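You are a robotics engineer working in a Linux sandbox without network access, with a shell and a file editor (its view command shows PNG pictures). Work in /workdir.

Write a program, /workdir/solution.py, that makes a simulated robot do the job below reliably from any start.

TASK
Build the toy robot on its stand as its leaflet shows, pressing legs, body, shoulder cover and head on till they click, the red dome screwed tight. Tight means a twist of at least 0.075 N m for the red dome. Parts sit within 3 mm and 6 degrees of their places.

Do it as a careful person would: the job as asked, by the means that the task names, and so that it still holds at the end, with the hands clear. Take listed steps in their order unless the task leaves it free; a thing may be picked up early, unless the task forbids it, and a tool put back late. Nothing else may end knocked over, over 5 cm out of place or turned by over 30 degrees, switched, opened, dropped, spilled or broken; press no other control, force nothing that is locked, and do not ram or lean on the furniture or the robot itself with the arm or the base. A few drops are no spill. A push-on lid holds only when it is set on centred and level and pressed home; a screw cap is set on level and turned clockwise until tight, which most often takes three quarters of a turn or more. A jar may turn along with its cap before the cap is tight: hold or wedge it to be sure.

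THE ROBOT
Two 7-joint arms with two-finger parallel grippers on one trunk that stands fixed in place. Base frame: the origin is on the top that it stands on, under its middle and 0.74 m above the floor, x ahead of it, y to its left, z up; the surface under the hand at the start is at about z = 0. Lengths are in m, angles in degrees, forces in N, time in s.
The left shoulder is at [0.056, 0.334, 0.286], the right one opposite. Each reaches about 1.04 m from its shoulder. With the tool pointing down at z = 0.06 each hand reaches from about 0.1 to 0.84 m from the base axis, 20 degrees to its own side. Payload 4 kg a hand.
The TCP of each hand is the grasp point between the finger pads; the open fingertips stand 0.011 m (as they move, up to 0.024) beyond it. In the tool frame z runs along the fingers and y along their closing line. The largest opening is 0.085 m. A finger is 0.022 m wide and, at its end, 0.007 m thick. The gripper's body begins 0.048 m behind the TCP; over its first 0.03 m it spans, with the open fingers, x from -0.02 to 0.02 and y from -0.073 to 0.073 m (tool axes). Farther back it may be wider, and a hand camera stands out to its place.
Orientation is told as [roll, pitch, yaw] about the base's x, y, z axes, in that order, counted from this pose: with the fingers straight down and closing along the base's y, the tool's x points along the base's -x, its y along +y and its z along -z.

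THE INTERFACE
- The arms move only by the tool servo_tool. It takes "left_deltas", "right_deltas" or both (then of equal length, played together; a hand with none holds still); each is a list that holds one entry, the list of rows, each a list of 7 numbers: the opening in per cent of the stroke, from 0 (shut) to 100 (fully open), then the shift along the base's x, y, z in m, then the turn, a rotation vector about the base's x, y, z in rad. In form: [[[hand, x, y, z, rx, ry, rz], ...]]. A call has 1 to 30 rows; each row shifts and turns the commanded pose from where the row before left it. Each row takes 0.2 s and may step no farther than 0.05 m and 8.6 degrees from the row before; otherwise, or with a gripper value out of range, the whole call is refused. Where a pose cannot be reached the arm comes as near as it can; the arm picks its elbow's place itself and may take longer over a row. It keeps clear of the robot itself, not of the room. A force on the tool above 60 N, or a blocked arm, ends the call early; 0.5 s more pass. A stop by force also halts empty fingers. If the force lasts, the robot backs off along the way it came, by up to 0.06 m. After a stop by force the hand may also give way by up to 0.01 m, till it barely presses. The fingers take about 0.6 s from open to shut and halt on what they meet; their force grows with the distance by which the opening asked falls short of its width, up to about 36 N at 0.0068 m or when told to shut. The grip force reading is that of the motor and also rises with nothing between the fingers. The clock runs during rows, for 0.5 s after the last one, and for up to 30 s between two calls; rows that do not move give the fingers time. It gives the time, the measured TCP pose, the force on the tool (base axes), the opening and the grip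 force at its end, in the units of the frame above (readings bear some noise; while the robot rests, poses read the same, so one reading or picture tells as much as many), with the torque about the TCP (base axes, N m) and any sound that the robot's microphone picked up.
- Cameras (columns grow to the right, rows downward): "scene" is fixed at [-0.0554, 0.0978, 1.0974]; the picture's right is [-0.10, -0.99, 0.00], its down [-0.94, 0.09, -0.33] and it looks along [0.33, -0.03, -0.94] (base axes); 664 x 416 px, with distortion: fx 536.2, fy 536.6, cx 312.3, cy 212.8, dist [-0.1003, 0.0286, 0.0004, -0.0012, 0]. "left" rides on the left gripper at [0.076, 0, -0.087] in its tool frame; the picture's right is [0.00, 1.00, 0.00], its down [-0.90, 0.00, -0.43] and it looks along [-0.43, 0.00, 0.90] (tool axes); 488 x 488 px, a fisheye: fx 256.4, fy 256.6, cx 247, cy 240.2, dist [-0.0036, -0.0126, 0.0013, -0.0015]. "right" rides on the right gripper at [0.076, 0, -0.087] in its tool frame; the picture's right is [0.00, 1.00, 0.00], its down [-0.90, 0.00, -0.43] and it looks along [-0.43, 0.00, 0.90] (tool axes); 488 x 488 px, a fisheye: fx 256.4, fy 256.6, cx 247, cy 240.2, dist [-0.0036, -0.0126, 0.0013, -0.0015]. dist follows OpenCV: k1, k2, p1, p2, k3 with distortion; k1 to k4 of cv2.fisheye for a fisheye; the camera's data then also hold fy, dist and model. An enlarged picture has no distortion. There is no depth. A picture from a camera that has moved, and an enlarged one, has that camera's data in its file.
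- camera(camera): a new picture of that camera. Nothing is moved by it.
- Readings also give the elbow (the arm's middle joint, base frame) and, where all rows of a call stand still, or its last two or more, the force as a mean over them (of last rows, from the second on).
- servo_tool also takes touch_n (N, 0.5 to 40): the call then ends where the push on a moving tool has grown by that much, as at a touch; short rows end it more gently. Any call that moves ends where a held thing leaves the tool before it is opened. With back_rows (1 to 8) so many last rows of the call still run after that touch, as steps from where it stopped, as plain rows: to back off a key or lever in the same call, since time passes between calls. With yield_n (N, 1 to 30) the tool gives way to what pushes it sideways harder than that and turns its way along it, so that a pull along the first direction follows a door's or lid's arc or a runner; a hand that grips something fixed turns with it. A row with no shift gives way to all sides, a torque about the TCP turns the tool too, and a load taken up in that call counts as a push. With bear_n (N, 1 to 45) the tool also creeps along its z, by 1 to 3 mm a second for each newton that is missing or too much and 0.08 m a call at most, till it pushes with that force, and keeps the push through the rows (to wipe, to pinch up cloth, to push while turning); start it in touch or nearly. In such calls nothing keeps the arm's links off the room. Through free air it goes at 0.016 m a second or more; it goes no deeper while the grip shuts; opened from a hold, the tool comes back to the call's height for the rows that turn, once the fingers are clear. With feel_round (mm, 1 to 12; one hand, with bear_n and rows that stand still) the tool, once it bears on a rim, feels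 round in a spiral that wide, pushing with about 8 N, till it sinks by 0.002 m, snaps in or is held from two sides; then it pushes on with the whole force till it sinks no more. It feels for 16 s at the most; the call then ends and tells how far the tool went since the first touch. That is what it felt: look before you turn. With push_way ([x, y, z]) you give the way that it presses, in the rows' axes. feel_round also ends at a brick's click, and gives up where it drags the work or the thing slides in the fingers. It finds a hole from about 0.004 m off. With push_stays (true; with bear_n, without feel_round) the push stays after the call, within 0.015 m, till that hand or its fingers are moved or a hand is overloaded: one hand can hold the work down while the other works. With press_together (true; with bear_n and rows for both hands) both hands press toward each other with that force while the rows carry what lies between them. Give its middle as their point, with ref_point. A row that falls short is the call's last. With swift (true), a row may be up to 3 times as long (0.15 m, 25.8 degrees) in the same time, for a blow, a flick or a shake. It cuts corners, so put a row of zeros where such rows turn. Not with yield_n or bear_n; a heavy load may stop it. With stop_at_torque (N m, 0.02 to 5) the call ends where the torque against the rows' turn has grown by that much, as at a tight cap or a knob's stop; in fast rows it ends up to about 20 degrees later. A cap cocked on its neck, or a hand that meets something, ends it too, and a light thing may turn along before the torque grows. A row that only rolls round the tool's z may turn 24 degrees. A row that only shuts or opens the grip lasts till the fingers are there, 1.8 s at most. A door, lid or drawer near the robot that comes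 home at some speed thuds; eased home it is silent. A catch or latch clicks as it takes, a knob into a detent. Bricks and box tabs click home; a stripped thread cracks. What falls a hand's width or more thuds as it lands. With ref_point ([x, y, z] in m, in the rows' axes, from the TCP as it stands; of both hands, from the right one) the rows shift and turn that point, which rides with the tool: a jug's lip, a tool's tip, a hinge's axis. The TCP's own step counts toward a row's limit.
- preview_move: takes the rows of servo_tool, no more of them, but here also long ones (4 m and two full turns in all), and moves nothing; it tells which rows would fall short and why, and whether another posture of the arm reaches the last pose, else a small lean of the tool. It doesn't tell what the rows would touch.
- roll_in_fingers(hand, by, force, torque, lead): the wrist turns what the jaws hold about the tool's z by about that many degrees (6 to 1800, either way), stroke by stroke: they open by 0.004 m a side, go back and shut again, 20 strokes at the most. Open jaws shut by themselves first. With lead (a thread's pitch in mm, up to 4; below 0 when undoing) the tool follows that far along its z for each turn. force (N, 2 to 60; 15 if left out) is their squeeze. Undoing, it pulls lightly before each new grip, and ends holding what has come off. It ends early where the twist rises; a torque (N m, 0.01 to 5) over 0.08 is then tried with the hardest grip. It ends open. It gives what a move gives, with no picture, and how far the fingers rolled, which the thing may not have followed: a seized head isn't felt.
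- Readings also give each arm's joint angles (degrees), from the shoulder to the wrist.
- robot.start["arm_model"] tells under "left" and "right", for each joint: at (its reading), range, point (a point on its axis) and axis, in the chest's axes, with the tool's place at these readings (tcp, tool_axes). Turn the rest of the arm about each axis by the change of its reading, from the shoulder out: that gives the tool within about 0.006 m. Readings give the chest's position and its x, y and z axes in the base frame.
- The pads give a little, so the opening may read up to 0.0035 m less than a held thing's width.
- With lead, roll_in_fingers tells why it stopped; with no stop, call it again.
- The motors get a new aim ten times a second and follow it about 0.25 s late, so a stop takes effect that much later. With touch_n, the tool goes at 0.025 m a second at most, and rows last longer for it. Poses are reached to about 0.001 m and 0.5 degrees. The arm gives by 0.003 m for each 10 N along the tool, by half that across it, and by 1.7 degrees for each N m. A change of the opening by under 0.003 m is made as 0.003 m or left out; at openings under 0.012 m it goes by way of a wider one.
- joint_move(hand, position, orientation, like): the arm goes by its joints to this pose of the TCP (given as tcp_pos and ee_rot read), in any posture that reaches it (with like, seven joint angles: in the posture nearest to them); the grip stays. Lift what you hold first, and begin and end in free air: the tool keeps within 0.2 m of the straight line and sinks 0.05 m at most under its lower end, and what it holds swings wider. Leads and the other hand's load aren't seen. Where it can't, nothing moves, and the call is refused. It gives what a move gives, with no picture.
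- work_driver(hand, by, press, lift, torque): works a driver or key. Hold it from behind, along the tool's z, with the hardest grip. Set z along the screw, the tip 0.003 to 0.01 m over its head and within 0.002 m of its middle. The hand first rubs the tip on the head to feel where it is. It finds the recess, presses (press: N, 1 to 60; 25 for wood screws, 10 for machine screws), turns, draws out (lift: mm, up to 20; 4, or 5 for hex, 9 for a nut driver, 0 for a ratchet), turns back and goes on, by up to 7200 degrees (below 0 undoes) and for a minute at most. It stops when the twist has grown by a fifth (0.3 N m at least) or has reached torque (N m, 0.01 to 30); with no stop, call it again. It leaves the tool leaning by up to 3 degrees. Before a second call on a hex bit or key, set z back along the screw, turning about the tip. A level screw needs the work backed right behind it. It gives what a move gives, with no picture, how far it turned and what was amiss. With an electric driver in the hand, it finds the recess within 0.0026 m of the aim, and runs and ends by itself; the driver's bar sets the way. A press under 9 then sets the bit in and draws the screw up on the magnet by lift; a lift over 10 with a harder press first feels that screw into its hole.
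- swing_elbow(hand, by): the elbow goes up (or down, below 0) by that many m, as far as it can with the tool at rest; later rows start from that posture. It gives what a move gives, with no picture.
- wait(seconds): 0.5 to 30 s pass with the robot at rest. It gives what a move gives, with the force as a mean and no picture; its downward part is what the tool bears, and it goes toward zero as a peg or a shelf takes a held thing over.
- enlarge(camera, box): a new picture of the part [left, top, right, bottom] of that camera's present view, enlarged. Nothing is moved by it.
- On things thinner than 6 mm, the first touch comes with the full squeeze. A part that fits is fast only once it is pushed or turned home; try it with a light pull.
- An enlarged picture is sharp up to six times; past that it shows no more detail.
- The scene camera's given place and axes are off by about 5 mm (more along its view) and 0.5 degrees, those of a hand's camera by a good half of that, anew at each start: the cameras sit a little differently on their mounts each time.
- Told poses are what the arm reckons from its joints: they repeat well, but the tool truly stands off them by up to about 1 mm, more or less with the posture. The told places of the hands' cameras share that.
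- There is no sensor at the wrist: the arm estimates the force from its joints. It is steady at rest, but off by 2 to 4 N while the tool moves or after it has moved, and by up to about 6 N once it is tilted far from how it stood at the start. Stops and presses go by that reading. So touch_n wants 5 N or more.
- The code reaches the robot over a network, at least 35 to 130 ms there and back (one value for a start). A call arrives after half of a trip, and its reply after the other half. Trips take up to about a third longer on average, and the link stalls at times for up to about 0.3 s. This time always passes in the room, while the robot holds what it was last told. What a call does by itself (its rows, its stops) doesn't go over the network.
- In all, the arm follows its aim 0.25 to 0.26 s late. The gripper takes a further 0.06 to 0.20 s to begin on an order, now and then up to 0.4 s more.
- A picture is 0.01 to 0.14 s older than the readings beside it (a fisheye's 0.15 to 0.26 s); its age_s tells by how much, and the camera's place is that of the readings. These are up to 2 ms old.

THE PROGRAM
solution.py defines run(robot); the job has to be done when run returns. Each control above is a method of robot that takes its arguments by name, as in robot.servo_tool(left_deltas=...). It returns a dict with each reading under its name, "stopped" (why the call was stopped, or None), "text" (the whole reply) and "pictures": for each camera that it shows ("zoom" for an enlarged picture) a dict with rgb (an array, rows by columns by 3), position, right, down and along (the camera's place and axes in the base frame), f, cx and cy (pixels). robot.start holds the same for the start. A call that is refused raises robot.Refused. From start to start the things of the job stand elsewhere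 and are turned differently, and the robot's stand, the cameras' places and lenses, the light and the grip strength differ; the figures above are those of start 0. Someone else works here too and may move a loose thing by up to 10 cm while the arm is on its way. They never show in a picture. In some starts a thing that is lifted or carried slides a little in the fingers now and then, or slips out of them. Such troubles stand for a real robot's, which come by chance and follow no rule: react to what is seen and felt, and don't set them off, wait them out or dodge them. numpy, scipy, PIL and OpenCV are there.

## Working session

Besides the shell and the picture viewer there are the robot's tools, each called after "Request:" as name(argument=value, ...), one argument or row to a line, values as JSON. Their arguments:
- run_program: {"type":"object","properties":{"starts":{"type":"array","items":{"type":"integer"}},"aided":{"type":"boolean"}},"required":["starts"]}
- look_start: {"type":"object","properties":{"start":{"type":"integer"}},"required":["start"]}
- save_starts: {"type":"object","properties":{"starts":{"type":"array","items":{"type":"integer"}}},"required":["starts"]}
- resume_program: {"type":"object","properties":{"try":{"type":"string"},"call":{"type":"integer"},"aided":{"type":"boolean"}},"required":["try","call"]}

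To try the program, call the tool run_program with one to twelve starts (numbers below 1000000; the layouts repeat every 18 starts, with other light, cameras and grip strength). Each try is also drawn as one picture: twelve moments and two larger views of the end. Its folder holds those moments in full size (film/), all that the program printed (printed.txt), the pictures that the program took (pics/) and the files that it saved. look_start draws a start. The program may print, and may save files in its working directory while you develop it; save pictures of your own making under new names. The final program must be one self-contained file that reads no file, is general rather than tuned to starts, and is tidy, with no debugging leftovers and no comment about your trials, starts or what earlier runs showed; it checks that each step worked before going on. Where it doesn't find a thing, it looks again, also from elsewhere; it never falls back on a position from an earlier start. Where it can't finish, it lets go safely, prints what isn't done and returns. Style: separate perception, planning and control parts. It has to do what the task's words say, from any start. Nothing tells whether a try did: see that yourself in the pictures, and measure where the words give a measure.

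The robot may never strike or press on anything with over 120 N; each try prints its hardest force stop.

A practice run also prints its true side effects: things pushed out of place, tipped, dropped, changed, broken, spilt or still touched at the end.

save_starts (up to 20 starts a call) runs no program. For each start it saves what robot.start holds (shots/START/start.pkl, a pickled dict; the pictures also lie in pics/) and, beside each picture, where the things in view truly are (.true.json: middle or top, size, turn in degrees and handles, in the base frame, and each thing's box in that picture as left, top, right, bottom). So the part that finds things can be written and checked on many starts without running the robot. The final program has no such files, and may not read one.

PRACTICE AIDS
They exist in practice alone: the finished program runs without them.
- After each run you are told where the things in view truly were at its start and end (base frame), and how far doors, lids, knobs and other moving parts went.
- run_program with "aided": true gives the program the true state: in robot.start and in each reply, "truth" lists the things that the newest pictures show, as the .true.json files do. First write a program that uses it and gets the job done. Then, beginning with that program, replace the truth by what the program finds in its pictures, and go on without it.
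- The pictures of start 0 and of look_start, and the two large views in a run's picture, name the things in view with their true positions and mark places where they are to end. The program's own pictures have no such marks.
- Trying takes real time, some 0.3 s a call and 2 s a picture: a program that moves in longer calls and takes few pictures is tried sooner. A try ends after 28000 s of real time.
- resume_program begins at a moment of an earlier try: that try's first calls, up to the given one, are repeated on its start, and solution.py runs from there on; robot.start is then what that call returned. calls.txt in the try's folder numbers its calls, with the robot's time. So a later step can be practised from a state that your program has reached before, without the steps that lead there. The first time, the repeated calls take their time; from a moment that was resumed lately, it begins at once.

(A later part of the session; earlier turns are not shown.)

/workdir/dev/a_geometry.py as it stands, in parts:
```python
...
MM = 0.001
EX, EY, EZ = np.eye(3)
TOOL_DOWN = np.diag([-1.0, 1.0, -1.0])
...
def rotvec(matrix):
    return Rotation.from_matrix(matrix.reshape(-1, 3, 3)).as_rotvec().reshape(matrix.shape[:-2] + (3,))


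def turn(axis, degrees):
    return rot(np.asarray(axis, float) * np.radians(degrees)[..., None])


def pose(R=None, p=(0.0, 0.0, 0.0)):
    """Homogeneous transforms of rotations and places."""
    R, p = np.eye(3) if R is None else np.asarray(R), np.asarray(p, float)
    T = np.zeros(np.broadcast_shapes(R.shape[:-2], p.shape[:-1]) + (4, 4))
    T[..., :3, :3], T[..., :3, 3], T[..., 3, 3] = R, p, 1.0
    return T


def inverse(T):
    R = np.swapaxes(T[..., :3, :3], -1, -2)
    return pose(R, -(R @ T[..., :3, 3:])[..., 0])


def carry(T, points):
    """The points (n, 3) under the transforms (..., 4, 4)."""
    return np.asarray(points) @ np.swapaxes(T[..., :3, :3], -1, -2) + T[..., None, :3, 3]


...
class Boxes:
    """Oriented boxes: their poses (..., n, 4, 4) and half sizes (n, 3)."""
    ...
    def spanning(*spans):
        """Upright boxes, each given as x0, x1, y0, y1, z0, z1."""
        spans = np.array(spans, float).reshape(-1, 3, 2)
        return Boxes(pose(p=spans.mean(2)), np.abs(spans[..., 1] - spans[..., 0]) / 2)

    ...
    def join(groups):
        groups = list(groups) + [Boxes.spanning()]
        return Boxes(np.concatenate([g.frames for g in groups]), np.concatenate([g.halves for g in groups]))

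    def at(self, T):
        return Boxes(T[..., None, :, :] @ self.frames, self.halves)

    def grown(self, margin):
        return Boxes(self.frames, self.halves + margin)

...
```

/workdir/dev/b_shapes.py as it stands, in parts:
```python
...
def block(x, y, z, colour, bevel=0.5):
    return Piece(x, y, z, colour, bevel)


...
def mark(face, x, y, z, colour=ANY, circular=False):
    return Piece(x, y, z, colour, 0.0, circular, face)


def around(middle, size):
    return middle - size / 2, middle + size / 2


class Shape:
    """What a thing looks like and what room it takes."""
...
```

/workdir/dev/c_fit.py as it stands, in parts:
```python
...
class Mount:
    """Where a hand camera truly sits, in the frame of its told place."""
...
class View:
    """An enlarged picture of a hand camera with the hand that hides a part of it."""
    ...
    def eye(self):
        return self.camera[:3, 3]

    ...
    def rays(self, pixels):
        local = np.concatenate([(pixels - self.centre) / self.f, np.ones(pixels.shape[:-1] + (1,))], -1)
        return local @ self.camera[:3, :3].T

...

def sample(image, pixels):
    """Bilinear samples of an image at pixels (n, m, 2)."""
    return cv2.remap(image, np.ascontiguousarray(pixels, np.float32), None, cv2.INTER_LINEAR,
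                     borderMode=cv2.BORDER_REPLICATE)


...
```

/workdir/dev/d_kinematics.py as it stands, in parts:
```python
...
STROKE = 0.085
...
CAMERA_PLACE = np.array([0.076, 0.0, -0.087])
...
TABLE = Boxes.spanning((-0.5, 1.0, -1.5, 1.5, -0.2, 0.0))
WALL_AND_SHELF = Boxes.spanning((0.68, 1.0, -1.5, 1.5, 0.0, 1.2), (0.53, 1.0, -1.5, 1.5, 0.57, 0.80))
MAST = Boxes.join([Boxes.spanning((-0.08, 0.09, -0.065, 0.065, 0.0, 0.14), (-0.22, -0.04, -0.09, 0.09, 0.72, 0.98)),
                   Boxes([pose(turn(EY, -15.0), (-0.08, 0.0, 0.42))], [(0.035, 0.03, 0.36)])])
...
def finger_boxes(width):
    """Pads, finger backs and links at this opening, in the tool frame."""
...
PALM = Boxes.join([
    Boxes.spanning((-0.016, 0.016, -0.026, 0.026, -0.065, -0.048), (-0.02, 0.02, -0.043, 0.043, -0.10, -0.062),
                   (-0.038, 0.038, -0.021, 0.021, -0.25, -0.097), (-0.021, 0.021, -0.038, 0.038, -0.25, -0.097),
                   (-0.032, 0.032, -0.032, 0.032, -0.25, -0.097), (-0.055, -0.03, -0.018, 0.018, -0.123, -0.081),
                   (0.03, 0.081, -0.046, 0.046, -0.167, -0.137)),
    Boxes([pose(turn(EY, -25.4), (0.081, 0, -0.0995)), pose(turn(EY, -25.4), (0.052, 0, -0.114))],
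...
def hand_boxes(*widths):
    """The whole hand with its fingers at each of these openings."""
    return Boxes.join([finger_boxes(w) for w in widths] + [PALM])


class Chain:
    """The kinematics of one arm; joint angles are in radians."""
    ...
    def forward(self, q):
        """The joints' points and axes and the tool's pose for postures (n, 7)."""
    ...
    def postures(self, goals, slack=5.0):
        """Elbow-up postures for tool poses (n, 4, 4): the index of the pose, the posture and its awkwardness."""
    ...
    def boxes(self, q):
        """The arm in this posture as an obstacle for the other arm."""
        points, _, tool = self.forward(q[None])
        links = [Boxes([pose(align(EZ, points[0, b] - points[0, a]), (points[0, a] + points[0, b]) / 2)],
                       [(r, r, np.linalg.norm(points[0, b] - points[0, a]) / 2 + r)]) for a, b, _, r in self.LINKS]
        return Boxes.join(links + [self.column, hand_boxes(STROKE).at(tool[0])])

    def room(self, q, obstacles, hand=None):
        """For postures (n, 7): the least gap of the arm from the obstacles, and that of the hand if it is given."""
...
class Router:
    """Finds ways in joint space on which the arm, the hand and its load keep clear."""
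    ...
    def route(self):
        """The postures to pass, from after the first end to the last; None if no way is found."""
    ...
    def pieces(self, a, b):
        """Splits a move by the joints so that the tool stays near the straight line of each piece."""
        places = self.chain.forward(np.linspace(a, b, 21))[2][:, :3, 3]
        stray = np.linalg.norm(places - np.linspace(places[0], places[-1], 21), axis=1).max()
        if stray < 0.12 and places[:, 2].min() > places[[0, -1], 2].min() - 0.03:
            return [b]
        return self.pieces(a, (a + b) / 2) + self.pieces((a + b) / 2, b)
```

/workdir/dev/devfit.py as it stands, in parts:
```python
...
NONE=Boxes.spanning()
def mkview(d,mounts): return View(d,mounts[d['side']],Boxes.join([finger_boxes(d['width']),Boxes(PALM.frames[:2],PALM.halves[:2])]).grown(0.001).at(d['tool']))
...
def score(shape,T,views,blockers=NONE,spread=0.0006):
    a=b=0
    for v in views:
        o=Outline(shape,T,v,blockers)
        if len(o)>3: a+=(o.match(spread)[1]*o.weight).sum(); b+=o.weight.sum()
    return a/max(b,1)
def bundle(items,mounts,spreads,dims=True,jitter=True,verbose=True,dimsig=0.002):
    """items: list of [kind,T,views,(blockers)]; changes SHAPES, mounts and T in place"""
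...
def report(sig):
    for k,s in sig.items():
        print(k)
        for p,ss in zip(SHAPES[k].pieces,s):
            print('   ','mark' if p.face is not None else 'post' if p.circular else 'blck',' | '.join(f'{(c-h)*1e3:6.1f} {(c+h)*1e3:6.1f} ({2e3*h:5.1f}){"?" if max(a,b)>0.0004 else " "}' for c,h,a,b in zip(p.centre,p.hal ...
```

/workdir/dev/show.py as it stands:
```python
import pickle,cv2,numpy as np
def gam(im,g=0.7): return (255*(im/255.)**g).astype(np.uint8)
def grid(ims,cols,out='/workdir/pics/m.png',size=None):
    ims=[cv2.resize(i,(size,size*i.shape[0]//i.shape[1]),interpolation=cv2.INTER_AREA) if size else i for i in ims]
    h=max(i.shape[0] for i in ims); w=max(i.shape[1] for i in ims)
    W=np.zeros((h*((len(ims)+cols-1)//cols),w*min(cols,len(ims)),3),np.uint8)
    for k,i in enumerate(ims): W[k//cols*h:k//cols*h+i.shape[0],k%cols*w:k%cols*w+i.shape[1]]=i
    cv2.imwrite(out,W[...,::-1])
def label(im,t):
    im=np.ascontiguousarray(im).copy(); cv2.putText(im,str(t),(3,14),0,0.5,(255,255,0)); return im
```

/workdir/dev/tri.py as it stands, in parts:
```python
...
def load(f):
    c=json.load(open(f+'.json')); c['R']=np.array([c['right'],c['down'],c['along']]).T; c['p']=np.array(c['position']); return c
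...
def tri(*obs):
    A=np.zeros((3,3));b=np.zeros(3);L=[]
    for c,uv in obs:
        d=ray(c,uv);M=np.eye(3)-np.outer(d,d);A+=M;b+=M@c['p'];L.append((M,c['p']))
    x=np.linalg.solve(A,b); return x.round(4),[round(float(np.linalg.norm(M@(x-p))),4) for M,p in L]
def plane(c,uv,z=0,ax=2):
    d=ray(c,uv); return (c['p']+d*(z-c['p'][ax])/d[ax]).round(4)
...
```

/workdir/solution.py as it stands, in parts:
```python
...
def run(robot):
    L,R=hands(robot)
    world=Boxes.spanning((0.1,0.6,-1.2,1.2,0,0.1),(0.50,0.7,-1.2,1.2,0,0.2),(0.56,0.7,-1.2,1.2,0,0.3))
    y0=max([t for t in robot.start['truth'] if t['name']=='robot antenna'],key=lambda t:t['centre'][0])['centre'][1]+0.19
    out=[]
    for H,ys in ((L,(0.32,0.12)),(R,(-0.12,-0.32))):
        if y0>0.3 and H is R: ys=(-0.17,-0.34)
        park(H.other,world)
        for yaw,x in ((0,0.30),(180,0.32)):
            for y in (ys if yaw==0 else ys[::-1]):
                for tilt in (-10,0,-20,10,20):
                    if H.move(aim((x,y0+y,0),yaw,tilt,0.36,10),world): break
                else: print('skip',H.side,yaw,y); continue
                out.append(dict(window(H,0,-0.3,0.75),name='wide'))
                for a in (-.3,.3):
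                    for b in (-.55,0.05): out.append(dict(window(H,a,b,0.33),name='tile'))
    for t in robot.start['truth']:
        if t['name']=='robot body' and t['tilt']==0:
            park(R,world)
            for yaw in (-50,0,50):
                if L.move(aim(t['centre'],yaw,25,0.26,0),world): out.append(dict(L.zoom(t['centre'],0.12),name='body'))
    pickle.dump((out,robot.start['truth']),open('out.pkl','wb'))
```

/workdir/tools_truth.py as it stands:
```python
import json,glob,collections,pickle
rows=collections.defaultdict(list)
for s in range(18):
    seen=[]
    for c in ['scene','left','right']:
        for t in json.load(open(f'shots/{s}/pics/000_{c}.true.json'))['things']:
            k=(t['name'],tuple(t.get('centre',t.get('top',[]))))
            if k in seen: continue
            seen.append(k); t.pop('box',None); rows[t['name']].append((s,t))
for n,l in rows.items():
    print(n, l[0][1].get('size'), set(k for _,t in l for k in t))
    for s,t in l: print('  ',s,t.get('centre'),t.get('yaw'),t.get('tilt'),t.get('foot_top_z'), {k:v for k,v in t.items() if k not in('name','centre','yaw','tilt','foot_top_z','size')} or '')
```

View /workdir/pics/m.png

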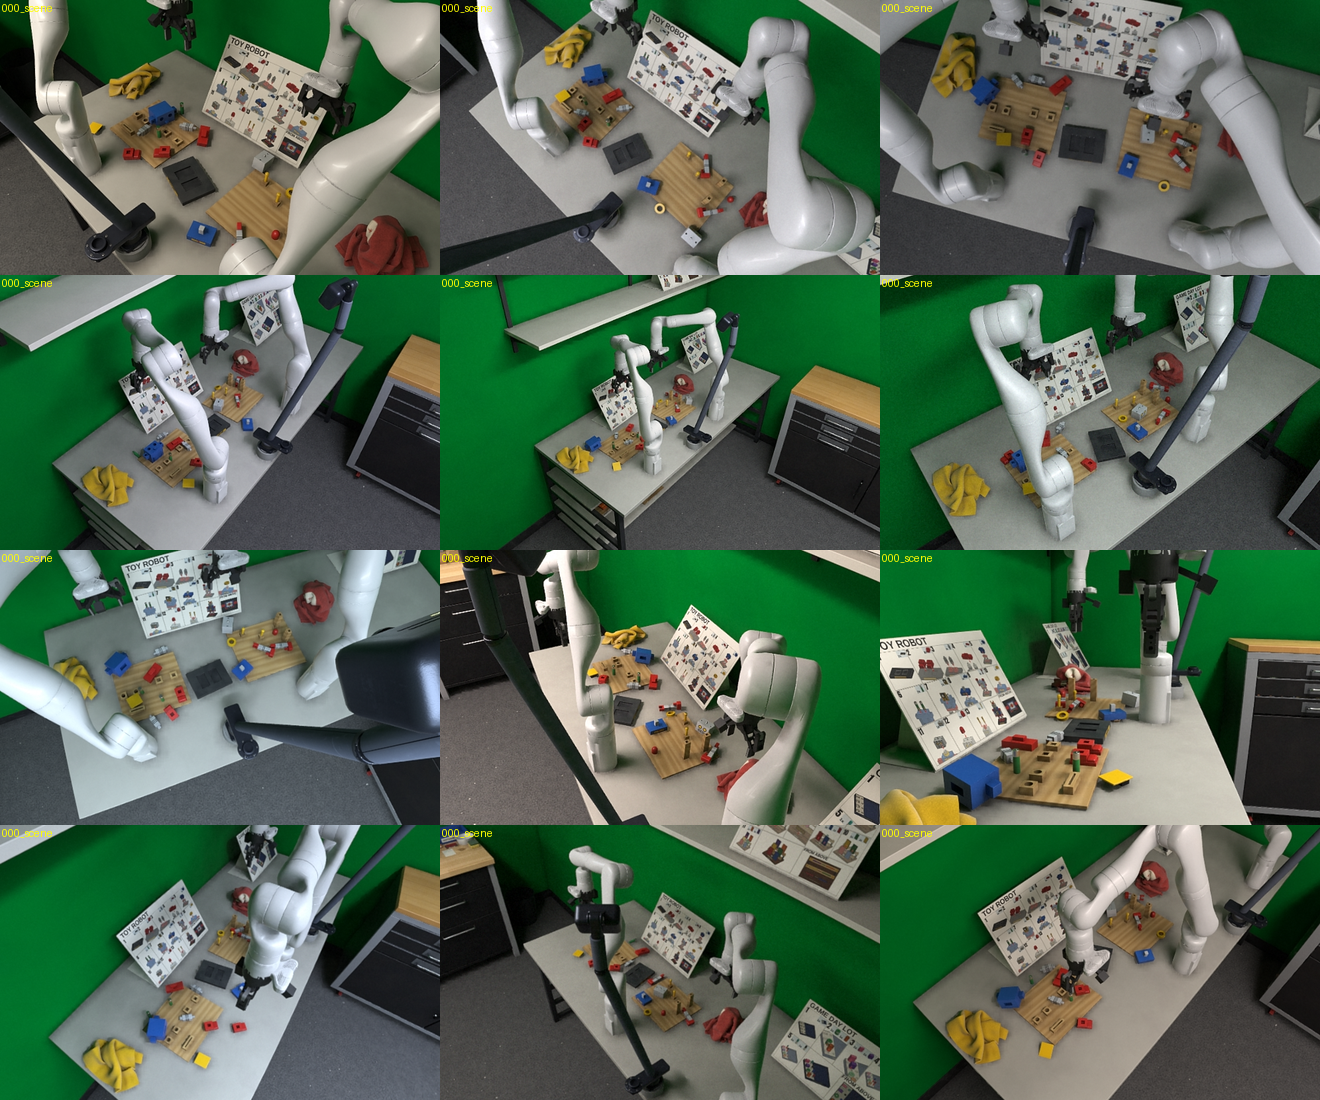

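```bash
cd /workdir; python3 - <<'E'
import cv2
a=cv2.imread('shots/13/pics/000_scene.png'); b=cv2.imread('shots/10/pics/000_scene.png')
import numpy as np
cv2.imwrite('pics/m.png',cv2.resize(np.vstack([a,b]),None,fx=2,fy=2,interpolation=cv2.INTER_CUBIC))
E
python3 tools_truth.py | grep -i "antenna" | head -40 | cut -c1-200
```

```text
robot antenna [0.012, 0.012, 0.052] {'foot_top_z', 'size', 'centre', 'yaw', 'tilt', 'name'}
```

View /workdir/pics/m.png

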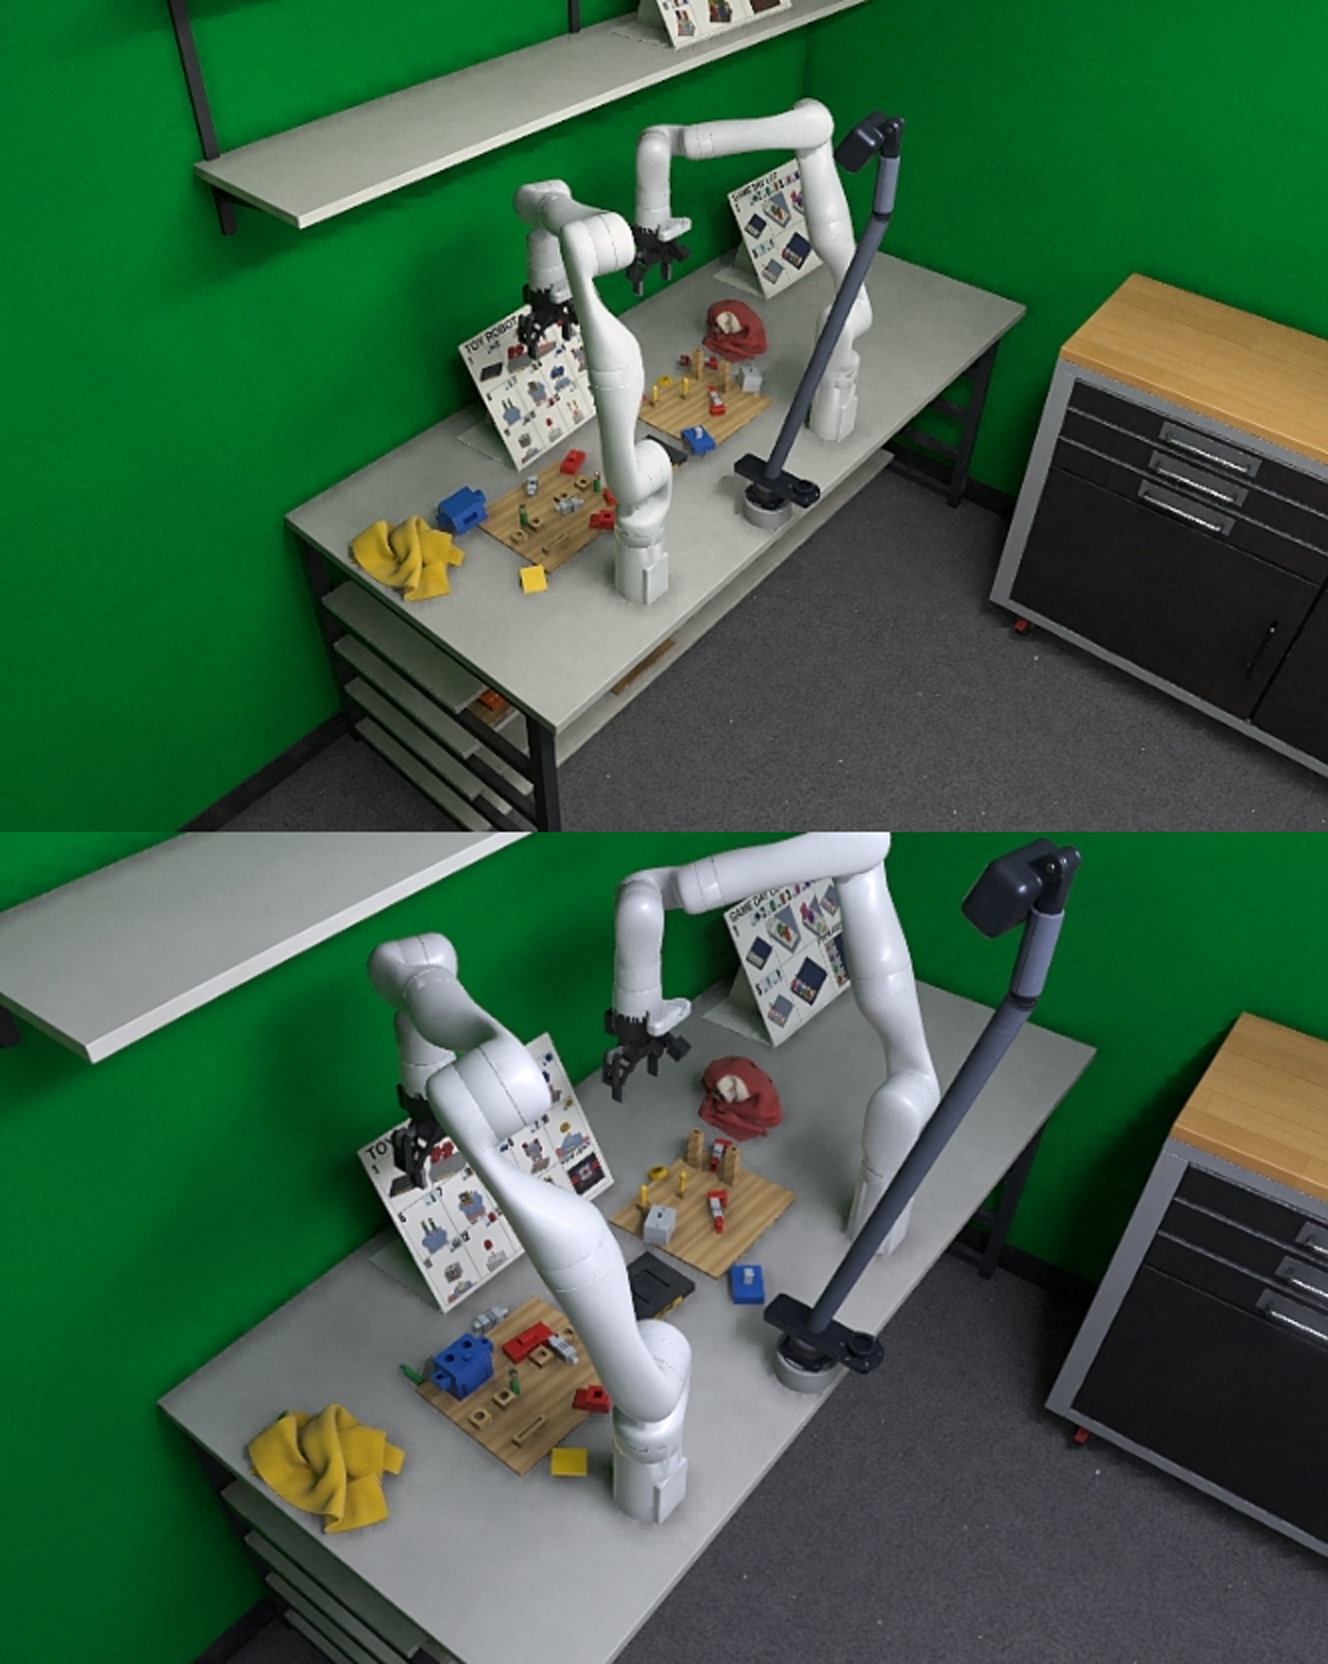

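```bash
cd /workdir; cat > /tmp/a.py <<'E'
import sys,pickle; sys.path.insert(0,'dev')
from tri import *
a=load('shots/13/pics/000_scene'); b=load('shots/10/pics/000_scene')
h=lambda u,v:(u/2-.25,v/2-.25); g=lambda u,v:(u/2-.25,(v-832)/2-.25)
for n,p in (('far left',h(286,517)),('near left',h(556,728)),('near right',h(1026,306))): print(n,plane(a,p))
for n,p in (('far left',g(158,1404)),('near right',g(1096,1046))): print(n,plane(b,p))
print('floor wall',plane(a,h(1000,515),-0.74),plane(a,h(340,735),-0.74))
off=plane(a,h(286,517))-plane(b,g(158,1404)); b['p']=b['p']+off
print('shelf',tri((a,h(298,218)),(b,g(85,1047))),tri((a,h(300,228)),(b,g(92,1062))))
print(plane(a,h(195,164),0.76),plane(a,h(298,218),0.76),plane(a,h(860,0),0.76))
print('leaflet2',plane(a,h(768,297)),plane(a,h(712,274)))
import json
for k in (13,10,2,0):
    T=[]
    for c in('scene','left','right'):
        j=json.load(open(f'shots/{k}/pics/000_{c}.true.json')); j=j if isinstance(j,list) else j.get('things',j)
        T+=[tuple(t['centre']) for t in j if t['name']=='robot antenna']
    print(k,set(T))
E
python3 /tmp/a.py
```

```text
far left [0.7338 0.6637 0.    ]
near left [-0.0535  0.662   0.    ]
near right [-0.032  -1.1734  0.    ]
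far left [0.7456 0.668  0.    ]
near right [-0.0434 -1.1707  0.    ]
floor wall [-0.1069 -1.2059 -0.74  ] [ 0.7473  0.6673 -0.74  ]
shelf (array([0.4716, 0.6491, 0.7577]), [0.0002, 0.0002]) (array([0.4728, 0.6481, 0.7398]), [0.0001, 0.0001])
[0.779  0.6489 0.76  ] [0.4669 0.6517 0.76  ] [ 0.4726 -0.955   0.76  ]
leaflet2 [ 0.5192 -0.7311  0.    ] [ 0.7117 -0.7291  0.    ]
13 {(0.375, -0.195, 0.037), (0.41, -0.125, 0.037)}
10 {(0.414, -0.126, 0.037), (0.379, -0.197, 0.037)}
2 {(0.375, 0.305, 0.037), (0.41, 0.375, 0.037)}
0 {(0.418, -0.087, 0.037), (0.387, -0.159, 0.037)}
```

```bash
cd /workdir
cat > /tmp/a.py <<'E'
exec(open('/workdir/dev/devfit.py').read())
out,truth=pickle.load(open('runs/007_start2/out.pkl','rb'))
for o in out[:5]:
    print(o['name'],o['f'],(np.array([0,488])-o['cx'])/o['f'],(np.array([0,488])-o['cy'])/o['f'],o['position'],o['along'],o.keys())
s=pickle.load(open('shots/2/start.pkl','rb')); print(s['arm_model']['left']['range'],s['arm_model']['right']['range']); print({k:v for k,v in s['pictures']['left'].items() if k!='rgb'}); print(s.keys())
grid([gam(o['rgb']) for o in out if o['name']=='body']+[gam(o['rgb']) for o in pickle.load(open('runs/007_start10/out.pkl','rb'))[0] if o['name']=='body'],3)
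E
python3 /tmp/a.py
```

```text
wide 229.5 [-1.07  1.06] [-1.48  0.64] [0.27 0.88 0.36] [ 0.26  0.   -0.96] dict_keys(['position', 'right', 'down', 'along', 'f', 'cx', 'cy', 'age_s', 'rgb', 'side', 'tool', 'q', 'width', 'name'])
tile 622.0 [-0.75  0.04] [-1.   -0.21] [0.27 0.88 0.36] [ 0.27  0.   -0.96] dict_keys(['position', 'right', 'down', 'along', 'f', 'cx', 'cy', 'age_s', 'rgb', 'side', 'tool', 'q', 'width', 'name'])
tile 674.8 [-0.68  0.04] [-0.31  0.42] [0.27 0.88 0.36] [ 0.27  0.   -0.96] dict_keys(['position', 'right', 'down', 'along', 'f', 'cx', 'cy', 'age_s', 'rgb', 'side', 'tool', 'q', 'width', 'name'])
tile 623.6 [-0.04  0.74] [-1.   -0.21] [0.27 0.88 0.36] [ 0.27  0.   -0.96] dict_keys(['position', 'right', 'down', 'along', 'f', 'cx', 'cy', 'age_s', 'rgb', 'side', 'tool', 'q', 'width', 'name'])
tile 676.2 [-0.04  0.68] [-0.31  0.41] [0.27 0.88 0.36] [ 0.27  0.   -0.96] dict_keys(['position', 'right', 'down', 'along', 'f', 'cx', 'cy', 'age_s', 'rgb', 'side', 'tool', 'q', 'width', 'name'])
[[-175.0, 175.0], [-126.0, 126.0], [-175.0, 175.0], [2.0, 145.0], [-175.0, 175.0], [-117.0, 117.0], [-175.0, 175.0]] [[-175.0, 175.0], [-126.0, 126.0], [-175.0, 175.0], [2.0, 145.0], [-175.0, 175.0], [-117.0, 117.0], [-175.0, 175.0]]
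{'position': array([-0.01,  0.8 ,  0.34]), 'right': array([-0.,  1.,  0.]), 'down': array([0.9 , 0.  , 0.43]), 'along': array([ 0.43,  0.  , -0.9 ]), 'f': 256.4, 'cx': 247.0, 'cy': 240.2, 'fy': 256.6, 'dist': array([-0.  , -0.01,  0.  , -0.  ]), 'model': 'fisheye', 'age_s': 0.219}
dict_keys(['stopped', 'text', 't', 'left_tcp_pos', 'left_ee_rot', 'left_contact_force', 'left_wrist_torque', 'left_width', 'left_finger_force', 'left_joint angles', 'left_elbow', 'right_tcp_pos', 'right_ee_rot', 'right_contact_force', 'right_wrist_torque', 'right_width', 'right_finger_force', 'right_joint angles', 'right_elbow', 'chest position', 'chest axes', 'pictures', 'arm_model'])
```

View /workdir/pics/m.png

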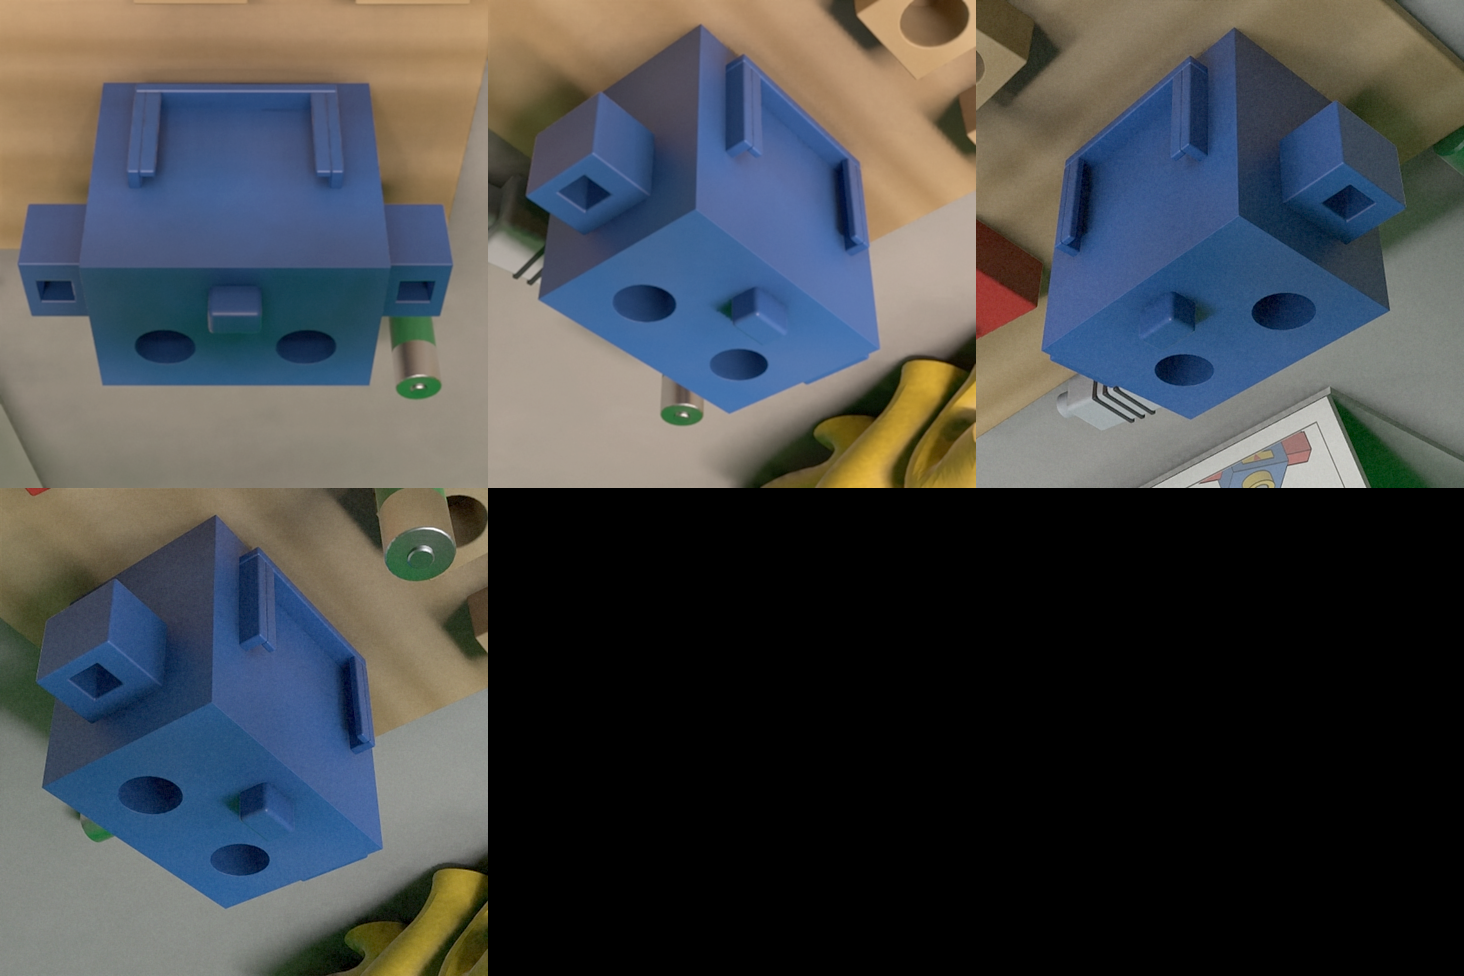

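```bash
cd /workdir; cat > /tmp/a.py <<'E'
exec(open('/workdir/dev/devfit.py').read())
SHAPES['body']=Shape(block(70, 50, (0, 62), BLUE, 0.3), block(12, (-18, -10), (62, 70), BLUE, 0.8),
                  *[block((s * 35, s * 53), 22, (30, 50), BLUE, 0.5) for s in (-1, 1)],
                  *[mark(EZ, around(s * 45.4, 9), 9, (50, 50)) for s in (-1, 1)],
                  *[mark(EZ, around(s * 18, 15), around(7, 15), (62, 62), circular=True) for s in (-1, 1)],step=1.5)
items=[];mounts={}
for st in (2,10):
    out,truth=pickle.load(open(f'runs/007_start{st}/out.pkl','rb'))
    m={'left':Mount(),'right':Mount()}; mounts[st]=m['left']
    vs=[mkview(o,m) for o in out if o['name']=='body']
    t=[t for t in truth if t['name']=='robot body'][0]; print(t)
    R=turn(EZ,t['yaw']); T=pose(R,np.array(t['centre'])-R@np.array([0,-3,35])*MM)
    for yw in (0,180):
        T2=T@pose(turn(EZ,yw)); T2,_=fit(SHAPES['body'],T2,vs,NONE,0.004); s=score(SHAPES['body'],T2,vs,spread=0.002); print(yw,s)
        if yw==0 or s>best: best,TT=s,T2
    items.append(['body',TT,vs])
bundle(items,mounts,[.003,.002,.0015,.001,.0007,.0005,.0004],dims=False)
report(bundle(items,mounts,[.0005,.0004,.0003],dims=True))
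pickle.dump((items,mounts),open('/tmp/body.pkl','wb'))
def bp(v,T,u,ax,val):
    Ti=inverse(T); e=carry(Ti,[v.eye])[0]; d=Ti[:3,:3]@v.rays(np.array(u,float)); return (e+d*(val*MM-e[ax])/d[ax])/MM
v=items[0][2][0]; T=items[0][1]
for u in ((128,171),(156,171),(143,171),(137,90),(336,90),(316,171),(343,171)): print(u,bp(v,T,u,1,-31))
for u in ((128,187),(141,187),(165,109)): print(u,bp(v,T,u,1,-25))
grid([cv2.resize(gam(items[0][2][0].rgb)[70:210,110:250],None,fx=4,fy=4,interpolation=cv2.INTER_CUBIC),cv2.resize(gam(items[0][2][1].rgb)[40:180,200:340],None,fx=4,fy=4,interpolation=cv2.INTER_CUBIC)],2)
E
python3 /tmp/a.py
```

```text
{'name': 'robot body', 'centre': [0.392, 0.86, 0.044], 'size': [0.106, 0.056, 0.07], 'yaw': -90.0, 'tilt': 0, 'foot_top_z': [0.009, 0.079]}
0 0.793880846350401
180 0.6992273474518553
{'name': 'robot body', 'centre': [0.393, 0.345, 0.044], 'size': [0.106, 0.056, 0.07], 'yaw': -93.0, 'tilt': 0, 'foot_top_z': [0.009, 0.079]}
0 0.5825965061677699
180 0.5336917459415832
rms mm 0.14748458184966515 jit [0.01 0.01 0.13] [array([ 1.08, -1.43, -1.77,  0.06,  0.06, -0.02]), array([ 3.92, -0.08, -0.07, -0.24,  0.13, -0.18])]
rms mm 0.09290508575561957 jit [0.01 0.01 0.14] [array([ 1.03, -1.34, -1.63,  0.16,  0.1 ,  0.03]), array([ 3.97,  0.03,  0.06, -0.1 ,  0.12, -0.2 ])]
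body
    blck  -35.1   35.1 ( 70.2)  |  -25.0   25.0 ( 50.1)  |   -0.0   62.0 ( 62.0) 
    blck   -6.1    6.2 ( 12.4)  |  -17.8  -10.4 (  7.4)  |   61.9   70.0 (  8.1) 
    blck  -53.0  -35.0 ( 18.0)? |  -10.7   11.2 ( 21.8)  |   29.7   49.8 ( 20.1) 
    blck   35.0   53.0 ( 18.0)? |  -10.8   11.1 ( 21.9)  |   29.9   49.9 ( 20.0) 
    mark  -49.5  -40.9 (  8.7)  |   -4.6    4.9 (  9.4)  |   50.0   50.0 (  0.0)?
    mark   40.9   49.5 (  8.5)  |   -4.6    4.8 (  9.4)  |   50.0   50.0 (  0.0)?
    mark  -25.0  -10.1 ( 14.9)  |   -0.6   14.4 ( 14.9)  |   62.0   62.0 (  0.0)?
    mark   10.0   25.0 ( 14.9)  |   -0.6   14.3 ( 14.9)  |   62.0   62.0 (  0.0)?
(128, 171) [ 25.13 -31.    37.8 ]
(156, 171) [ 18.55 -31.    37.79]
(143, 171) [ 21.6 -31.   37.8]
(137, 90) [ 24.88 -31.     9.72]
(336, 90) [-25.42 -31.     9.6 ]
(316, 171) [-19.11 -31.    37.73]
(343, 171) [-25.48 -31.    37.72]
(128, 187) [ 25.68 -25.    37.4 ]
(141, 187) [ 22.56 -25.    37.4 ]
(165, 109) [ 18.14 -25.    10.26]
```

View /workdir/pics/m.png

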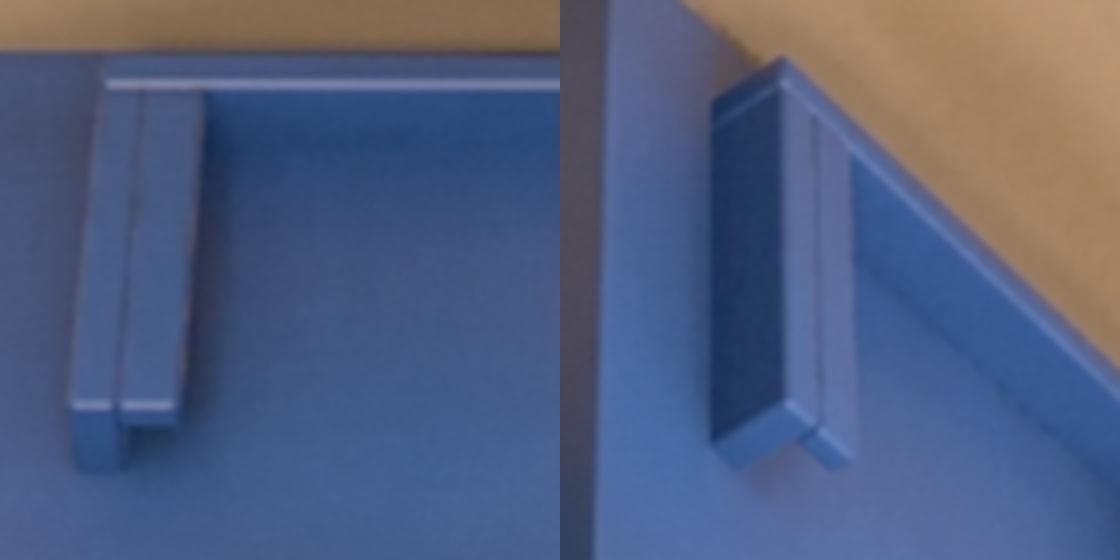

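```bash
cd /workdir/dev; python3 - <<'E'
s=open('d_kinematics.py').read()
a=s.index('WALL_AND_SHELF'); b=s.index('MAST =')
s=s[:a]+'''WALL_AND_SHELF = Boxes.spanning((0.68, 1.0, -1.5, 1.5, 0.0, 1.2), (0.41, 1.0, -1.5, 1.5, 0.725, 1.2))
SIDE_WALL = Boxes.spanning((-1.0, 1.0, -1.5, -0.67, 0.0, 1.2))
'''+s[b:]
open('d_kinematics.py','w').write(s)
E
cat > f_hand.py <<'E'


# ======================================================================================================================
# Control: one arm with its gripper and camera
# ======================================================================================================================

class Setback(Exception):
    """A step did not go as planned."""


class Hand:
    """Sends the calls for one arm; the newest readings are shared by both."""

    def __init__(self, robot, side, readings):
        self.robot, self.side, self.readings = robot, side, readings
        self.chain = Chain(robot.start['arm_model'][side], robot.start['chest position'])
        self.lens, self.mount = robot.start['pictures'][side], Mount()
        self.opening = STROKE

    def call(self, control, **arguments):
        reply = control(**arguments)
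        self.readings.update(reply)
        return reply

    def reading(self, name):
        return np.array(self.readings[f'{self.side}_{name}'], float)

    @property
    def posture(self):
        return np.radians(self.reading('joint angles'))

    @property
    def tool(self):
        R = Rotation.from_euler('xyz', self.reading('ee_rot'), degrees=True).as_matrix()
        return pose(R @ TOOL_DOWN, self.reading('tcp_pos'))

    @property
    def width(self):
        return float(self.reading('width'))

    def rest(self):
        return self.call(self.robot.wait, seconds=0.5)

    def play(self, steps, **options):
        """Plays rows of shifts and turns with the present opening."""
        rows = [[float(np.clip(100 * self.opening / STROKE, 0, 100))] + [float(v) for v in step] for step in steps]
        for first in range(0, len(rows), 30):
            reply = self.call(self.robot.servo_tool, **{self.side + '_deltas': [rows[first:first + 30]]}, **options)
            if reply['stopped']:
                break
        return reply

    def glide(self, goal, pace=0.03, **options):
        """Goes straight to a tool pose, by at most the pace in each row."""
        tool = self.tool
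        shift, spin = goal[:3, 3] - tool[:3, 3], rotvec(goal[:3, :3] @ tool[:3, :3].T)
        count = int(max(np.linalg.norm(shift) / pace, np.linalg.norm(spin) / 0.12)) + 1
        return self.play([np.r_[shift, spin] / count] * count, **options)

    def set_opening(self, opening):
        self.opening = opening
        return self.play([np.zeros(6)])

    def swing(self, posture, goal=None):
        """Goes by the joints to a posture, whose tool pose may be given more exactly."""
        goal = self.chain.forward(posture[None])[2][0] if goal is None else goal
        turned = Rotation.from_matrix(goal[:3, :3] @ TOOL_DOWN).as_euler('xyz', degrees=True)
        try:
            reply = self.call(self.robot.joint_move, hand=self.side, position=goal[:3, 3].tolist(),
                              orientation=turned.tolist(), like=np.degrees(posture).tolist())
        except self.robot.Refused as refusal:
            raise Setback(f'the {self.side} arm refused a move: {refusal}')
        if reply['stopped']:
            raise Setback(f'the {self.side} arm was stopped on its way')

    def lens_box(self, low, high):
        """The box in the fisheye picture that is enlarged to this window of the image plane."""
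        corners = np.array([[(x, y) for x in (low[0], high[0])] for y in (low[1], high[1])])
        radius = np.maximum(np.linalg.norm(corners, axis=-1, keepdims=True), 1e-9)
        bend = np.arctan(radius)
        bend = bend * (1 + sum(k * bend ** (2 * n + 2) for n, k in enumerate(self.lens['dist'])))
        u, v = np.moveaxis(corners / radius * bend * self.lens['f'] + (self.lens['cx'], self.lens['cy']), -1, 0)
        box = np.round([u[:, 0].max() - 1, v[0].max() - 1, u[:, 1].min() + 1, v[1].min() + 1])
        return np.clip(box, 0, self.lens['rgb'].shape[0]).astype(int).tolist()

    def photograph(self, middle, half, tiles=1):
        """A view of a square window of the image plane, put together from tiles by tiles enlarged pictures."""
        corner, side, pictures = np.array(middle) - half, 2 * half / tiles, []
        for place in itertools.product(range(tiles), repeat=2):
            box = self.lens_box(corner + side * (np.array(place) - 0.02), corner + side * (np.array(place) + 1.02))
            pictures.append(self.call(self.robot.enlarge, camera=self.side, box=box)['pictures']['zoom'])
        hand = Boxes.join([finger_boxes(self.width), Boxes(PALM.frames[:2], PALM.halves[:2])]).grown(1.5 * MM)
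        return View(stitch(pictures, corner, 2 * half) if tiles > 1 else pictures[0], self.mount, hand.at(self.tool))
E
python3 - <<'E'
s=open('/workdir/dev/c_fit.py').read()
a=s.index('def sample(')
s=s[:a]+'''def stitch(pictures, corner, side):
    """Joins pictures that were taken from one place into one of a square window of the image plane."""
    f = np.mean([picture['f'] for picture in pictures])
    size, centre = (int(f * side),) * 2, -f * corner
    total, count = np.zeros(size + (3,), np.float32), np.full(size + (1,), 1e-6, np.float32)
    for picture in pictures:
        scale = f / picture['f']
        warp = np.c_[scale * np.eye(2), centre - scale * np.array([picture['cx'], picture['cy']])]
        depth = cv2.distanceTransform(np.pad(np.ones(picture['rgb'].shape[:2], np.uint8), 1), cv2.DIST_L1, 3)
        weight = cv2.warpAffine(depth[1:-1, 1:-1], warp, size)[..., None]
        total += weight * cv2.warpAffine(picture['rgb'], warp, size, flags=cv2.INTER_CUBIC,
                                         borderMode=cv2.BORDER_REPLICATE)
        count += weight
    return dict(pictures[-1], rgb=(total / count + 0.5).astype(np.uint8), f=f, cx=centre[0], cy=centre[1])


'''+s[a:]
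open('/workdir/dev/c_fit.py','w').write(s)
E
cat > /tmp/e2.py <<'E'
import pickle,time
UNSEEN = Boxes.spanning((0.0, 0.7, -1.5, 1.5, 0.0, 0.11), (0.49, 0.7, -1.5, 1.5, 0.0, 0.2), (0.54, 0.7, -1.5, 1.5, 0.0, 0.3))
def move(H,T):
    ob=Boxes.join([UNSEEN,TABLE,WALL_AND_SHELF,SIDE_WALL,MAST,H.other.chain.boxes(H.other.posture)]); hb=hand_boxes(STROKE)
    _,q,aw=H.chain.postures(T[None])
    if not len(q): return False
    ok=H.chain.room(q,ob,hb)>0.015; q,aw=q[ok],aw[ok]
    for k in np.argsort(aw+np.abs(q-H.posture).max(1))[:3]:
        ro=Router(H.chain,ob,hb,[H.posture,q[k]]); way=ro.route()
        if way is None: print('no route'); continue
        last=H.posture
        for v in way:
            for w in ro.pieces(last,v):
                H.swing(w,T if w is way[-1] else None); dq=np.abs(np.degrees(H.posture-w)).max()
                if dq>12: print('dq',dq,np.degrees(last).round(),np.degrees(w).round(),np.degrees(H.posture).round())
            last=v
        return True
    return False
def camera_at(eye,yaw,tilt):
    R=turn(EZ,yaw)@turn(EY,-tilt)@TOOL_DOWN
    return pose(R,np.array(eye)-R@CAMERA_PLACE)
def park(H):
    s=1 if H.side=='left' else -1
    if not move(H,pose(turn(EZ,0.)@TOOL_DOWN,(0.25,0.75 if s>0 else -0.52,0.3))): print('park failed')
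def run(robot):
    rd=dict(robot.start); L,R=Hand(robot,'left',rd),Hand(robot,'right',rd); L.other,R.other=R,L
    out=[]; truth={}
    for H,rows in ((R,((0,0.22,(0.05,-0.15,-0.35)),(180,0.35,(-0.42,-0.25,-0.05)))),(L,((0,0.22,(0.85,0.65,0.45,0.25)),(180,0.35,(0.15,0.35,0.55,0.75,0.92))))):
        park(H.other)
        for yaw,x,ys in rows:
            for y in ys:
                for dx,dyaw in ((0,0),(0.04,0),(0,25),(0,-25),(0.04,25),(0.04,-25)):
                    if move(H,camera_at((x+dx,y,0.36),yaw+dyaw,-7.)): break
                else: print('skip',H.side,yaw,y); continue
                if dx or dyaw: print('alt',H.side,yaw,y,dx,dyaw)
                H.rest(); v=H.photograph((0,-0.33),0.66,2)
                out.append(dict(side=H.side,rgb=cv2.imencode('.png',v.rgb)[1],told=v.told,f=v.f,centre=v.centre,tool=H.tool,width=H.width,q=H.posture))
                for t in rd.get('truth',[]): truth[(t['name'],tuple(t['centre']))]=t
    print('t',rd['t'])
    pickle.dump((out,list(truth.values())),open('out.pkl','wb'))
E
cat a_geometry.py b_shapes.py c_fit.py d_kinematics.py f_hand.py /tmp/e2.py > ../solution.py; cd ..; cat > dev/fake.py <<'E'
# kinematic stand-in for the robot, to catch errors before a run
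import pickle,numpy as np
from scipy.spatial.transform import Rotation
class Fake:
    class Refused(Exception): pass
    def __init__(s,k): s.start=pickle.load(open(f'/workdir/shots/{k}/start.pkl','rb')); s.r=dict(s.start); s.n=0
    def joint_move(s,hand,position,orientation,like):
        s.r['t']+=1+np.abs(np.array(like)-s.r[hand+'_joint angles']).max()/20; s.n+=1
        s.r.update({hand+'_tcp_pos':position,hand+'_ee_rot':orientation,hand+'_joint angles':like}); return dict(s.r)
    def wait(s,seconds): return dict(s.r)
    def enlarge(s,camera,box): return dict(s.r,pictures={'zoom':dict(s.start['pictures'][camera],f=700.)})
E
cd /tmp; time python3 - <<'E'
import sys; sys.path[:0]=['/workdir','/workdir/dev']
import solution,fake
for k in (0,2,4,13): f=fake.Fake(k); solution.run(f); print(k,f.n)
E
```

```text
t 79.46970315240101
0 25
t 62.661533388965154
2 18
t 82.70656892536489
4 25
t 91.99938009034472
13 30
real	0m8.004s
user	0m11.575s
sys	0m0.342s
```

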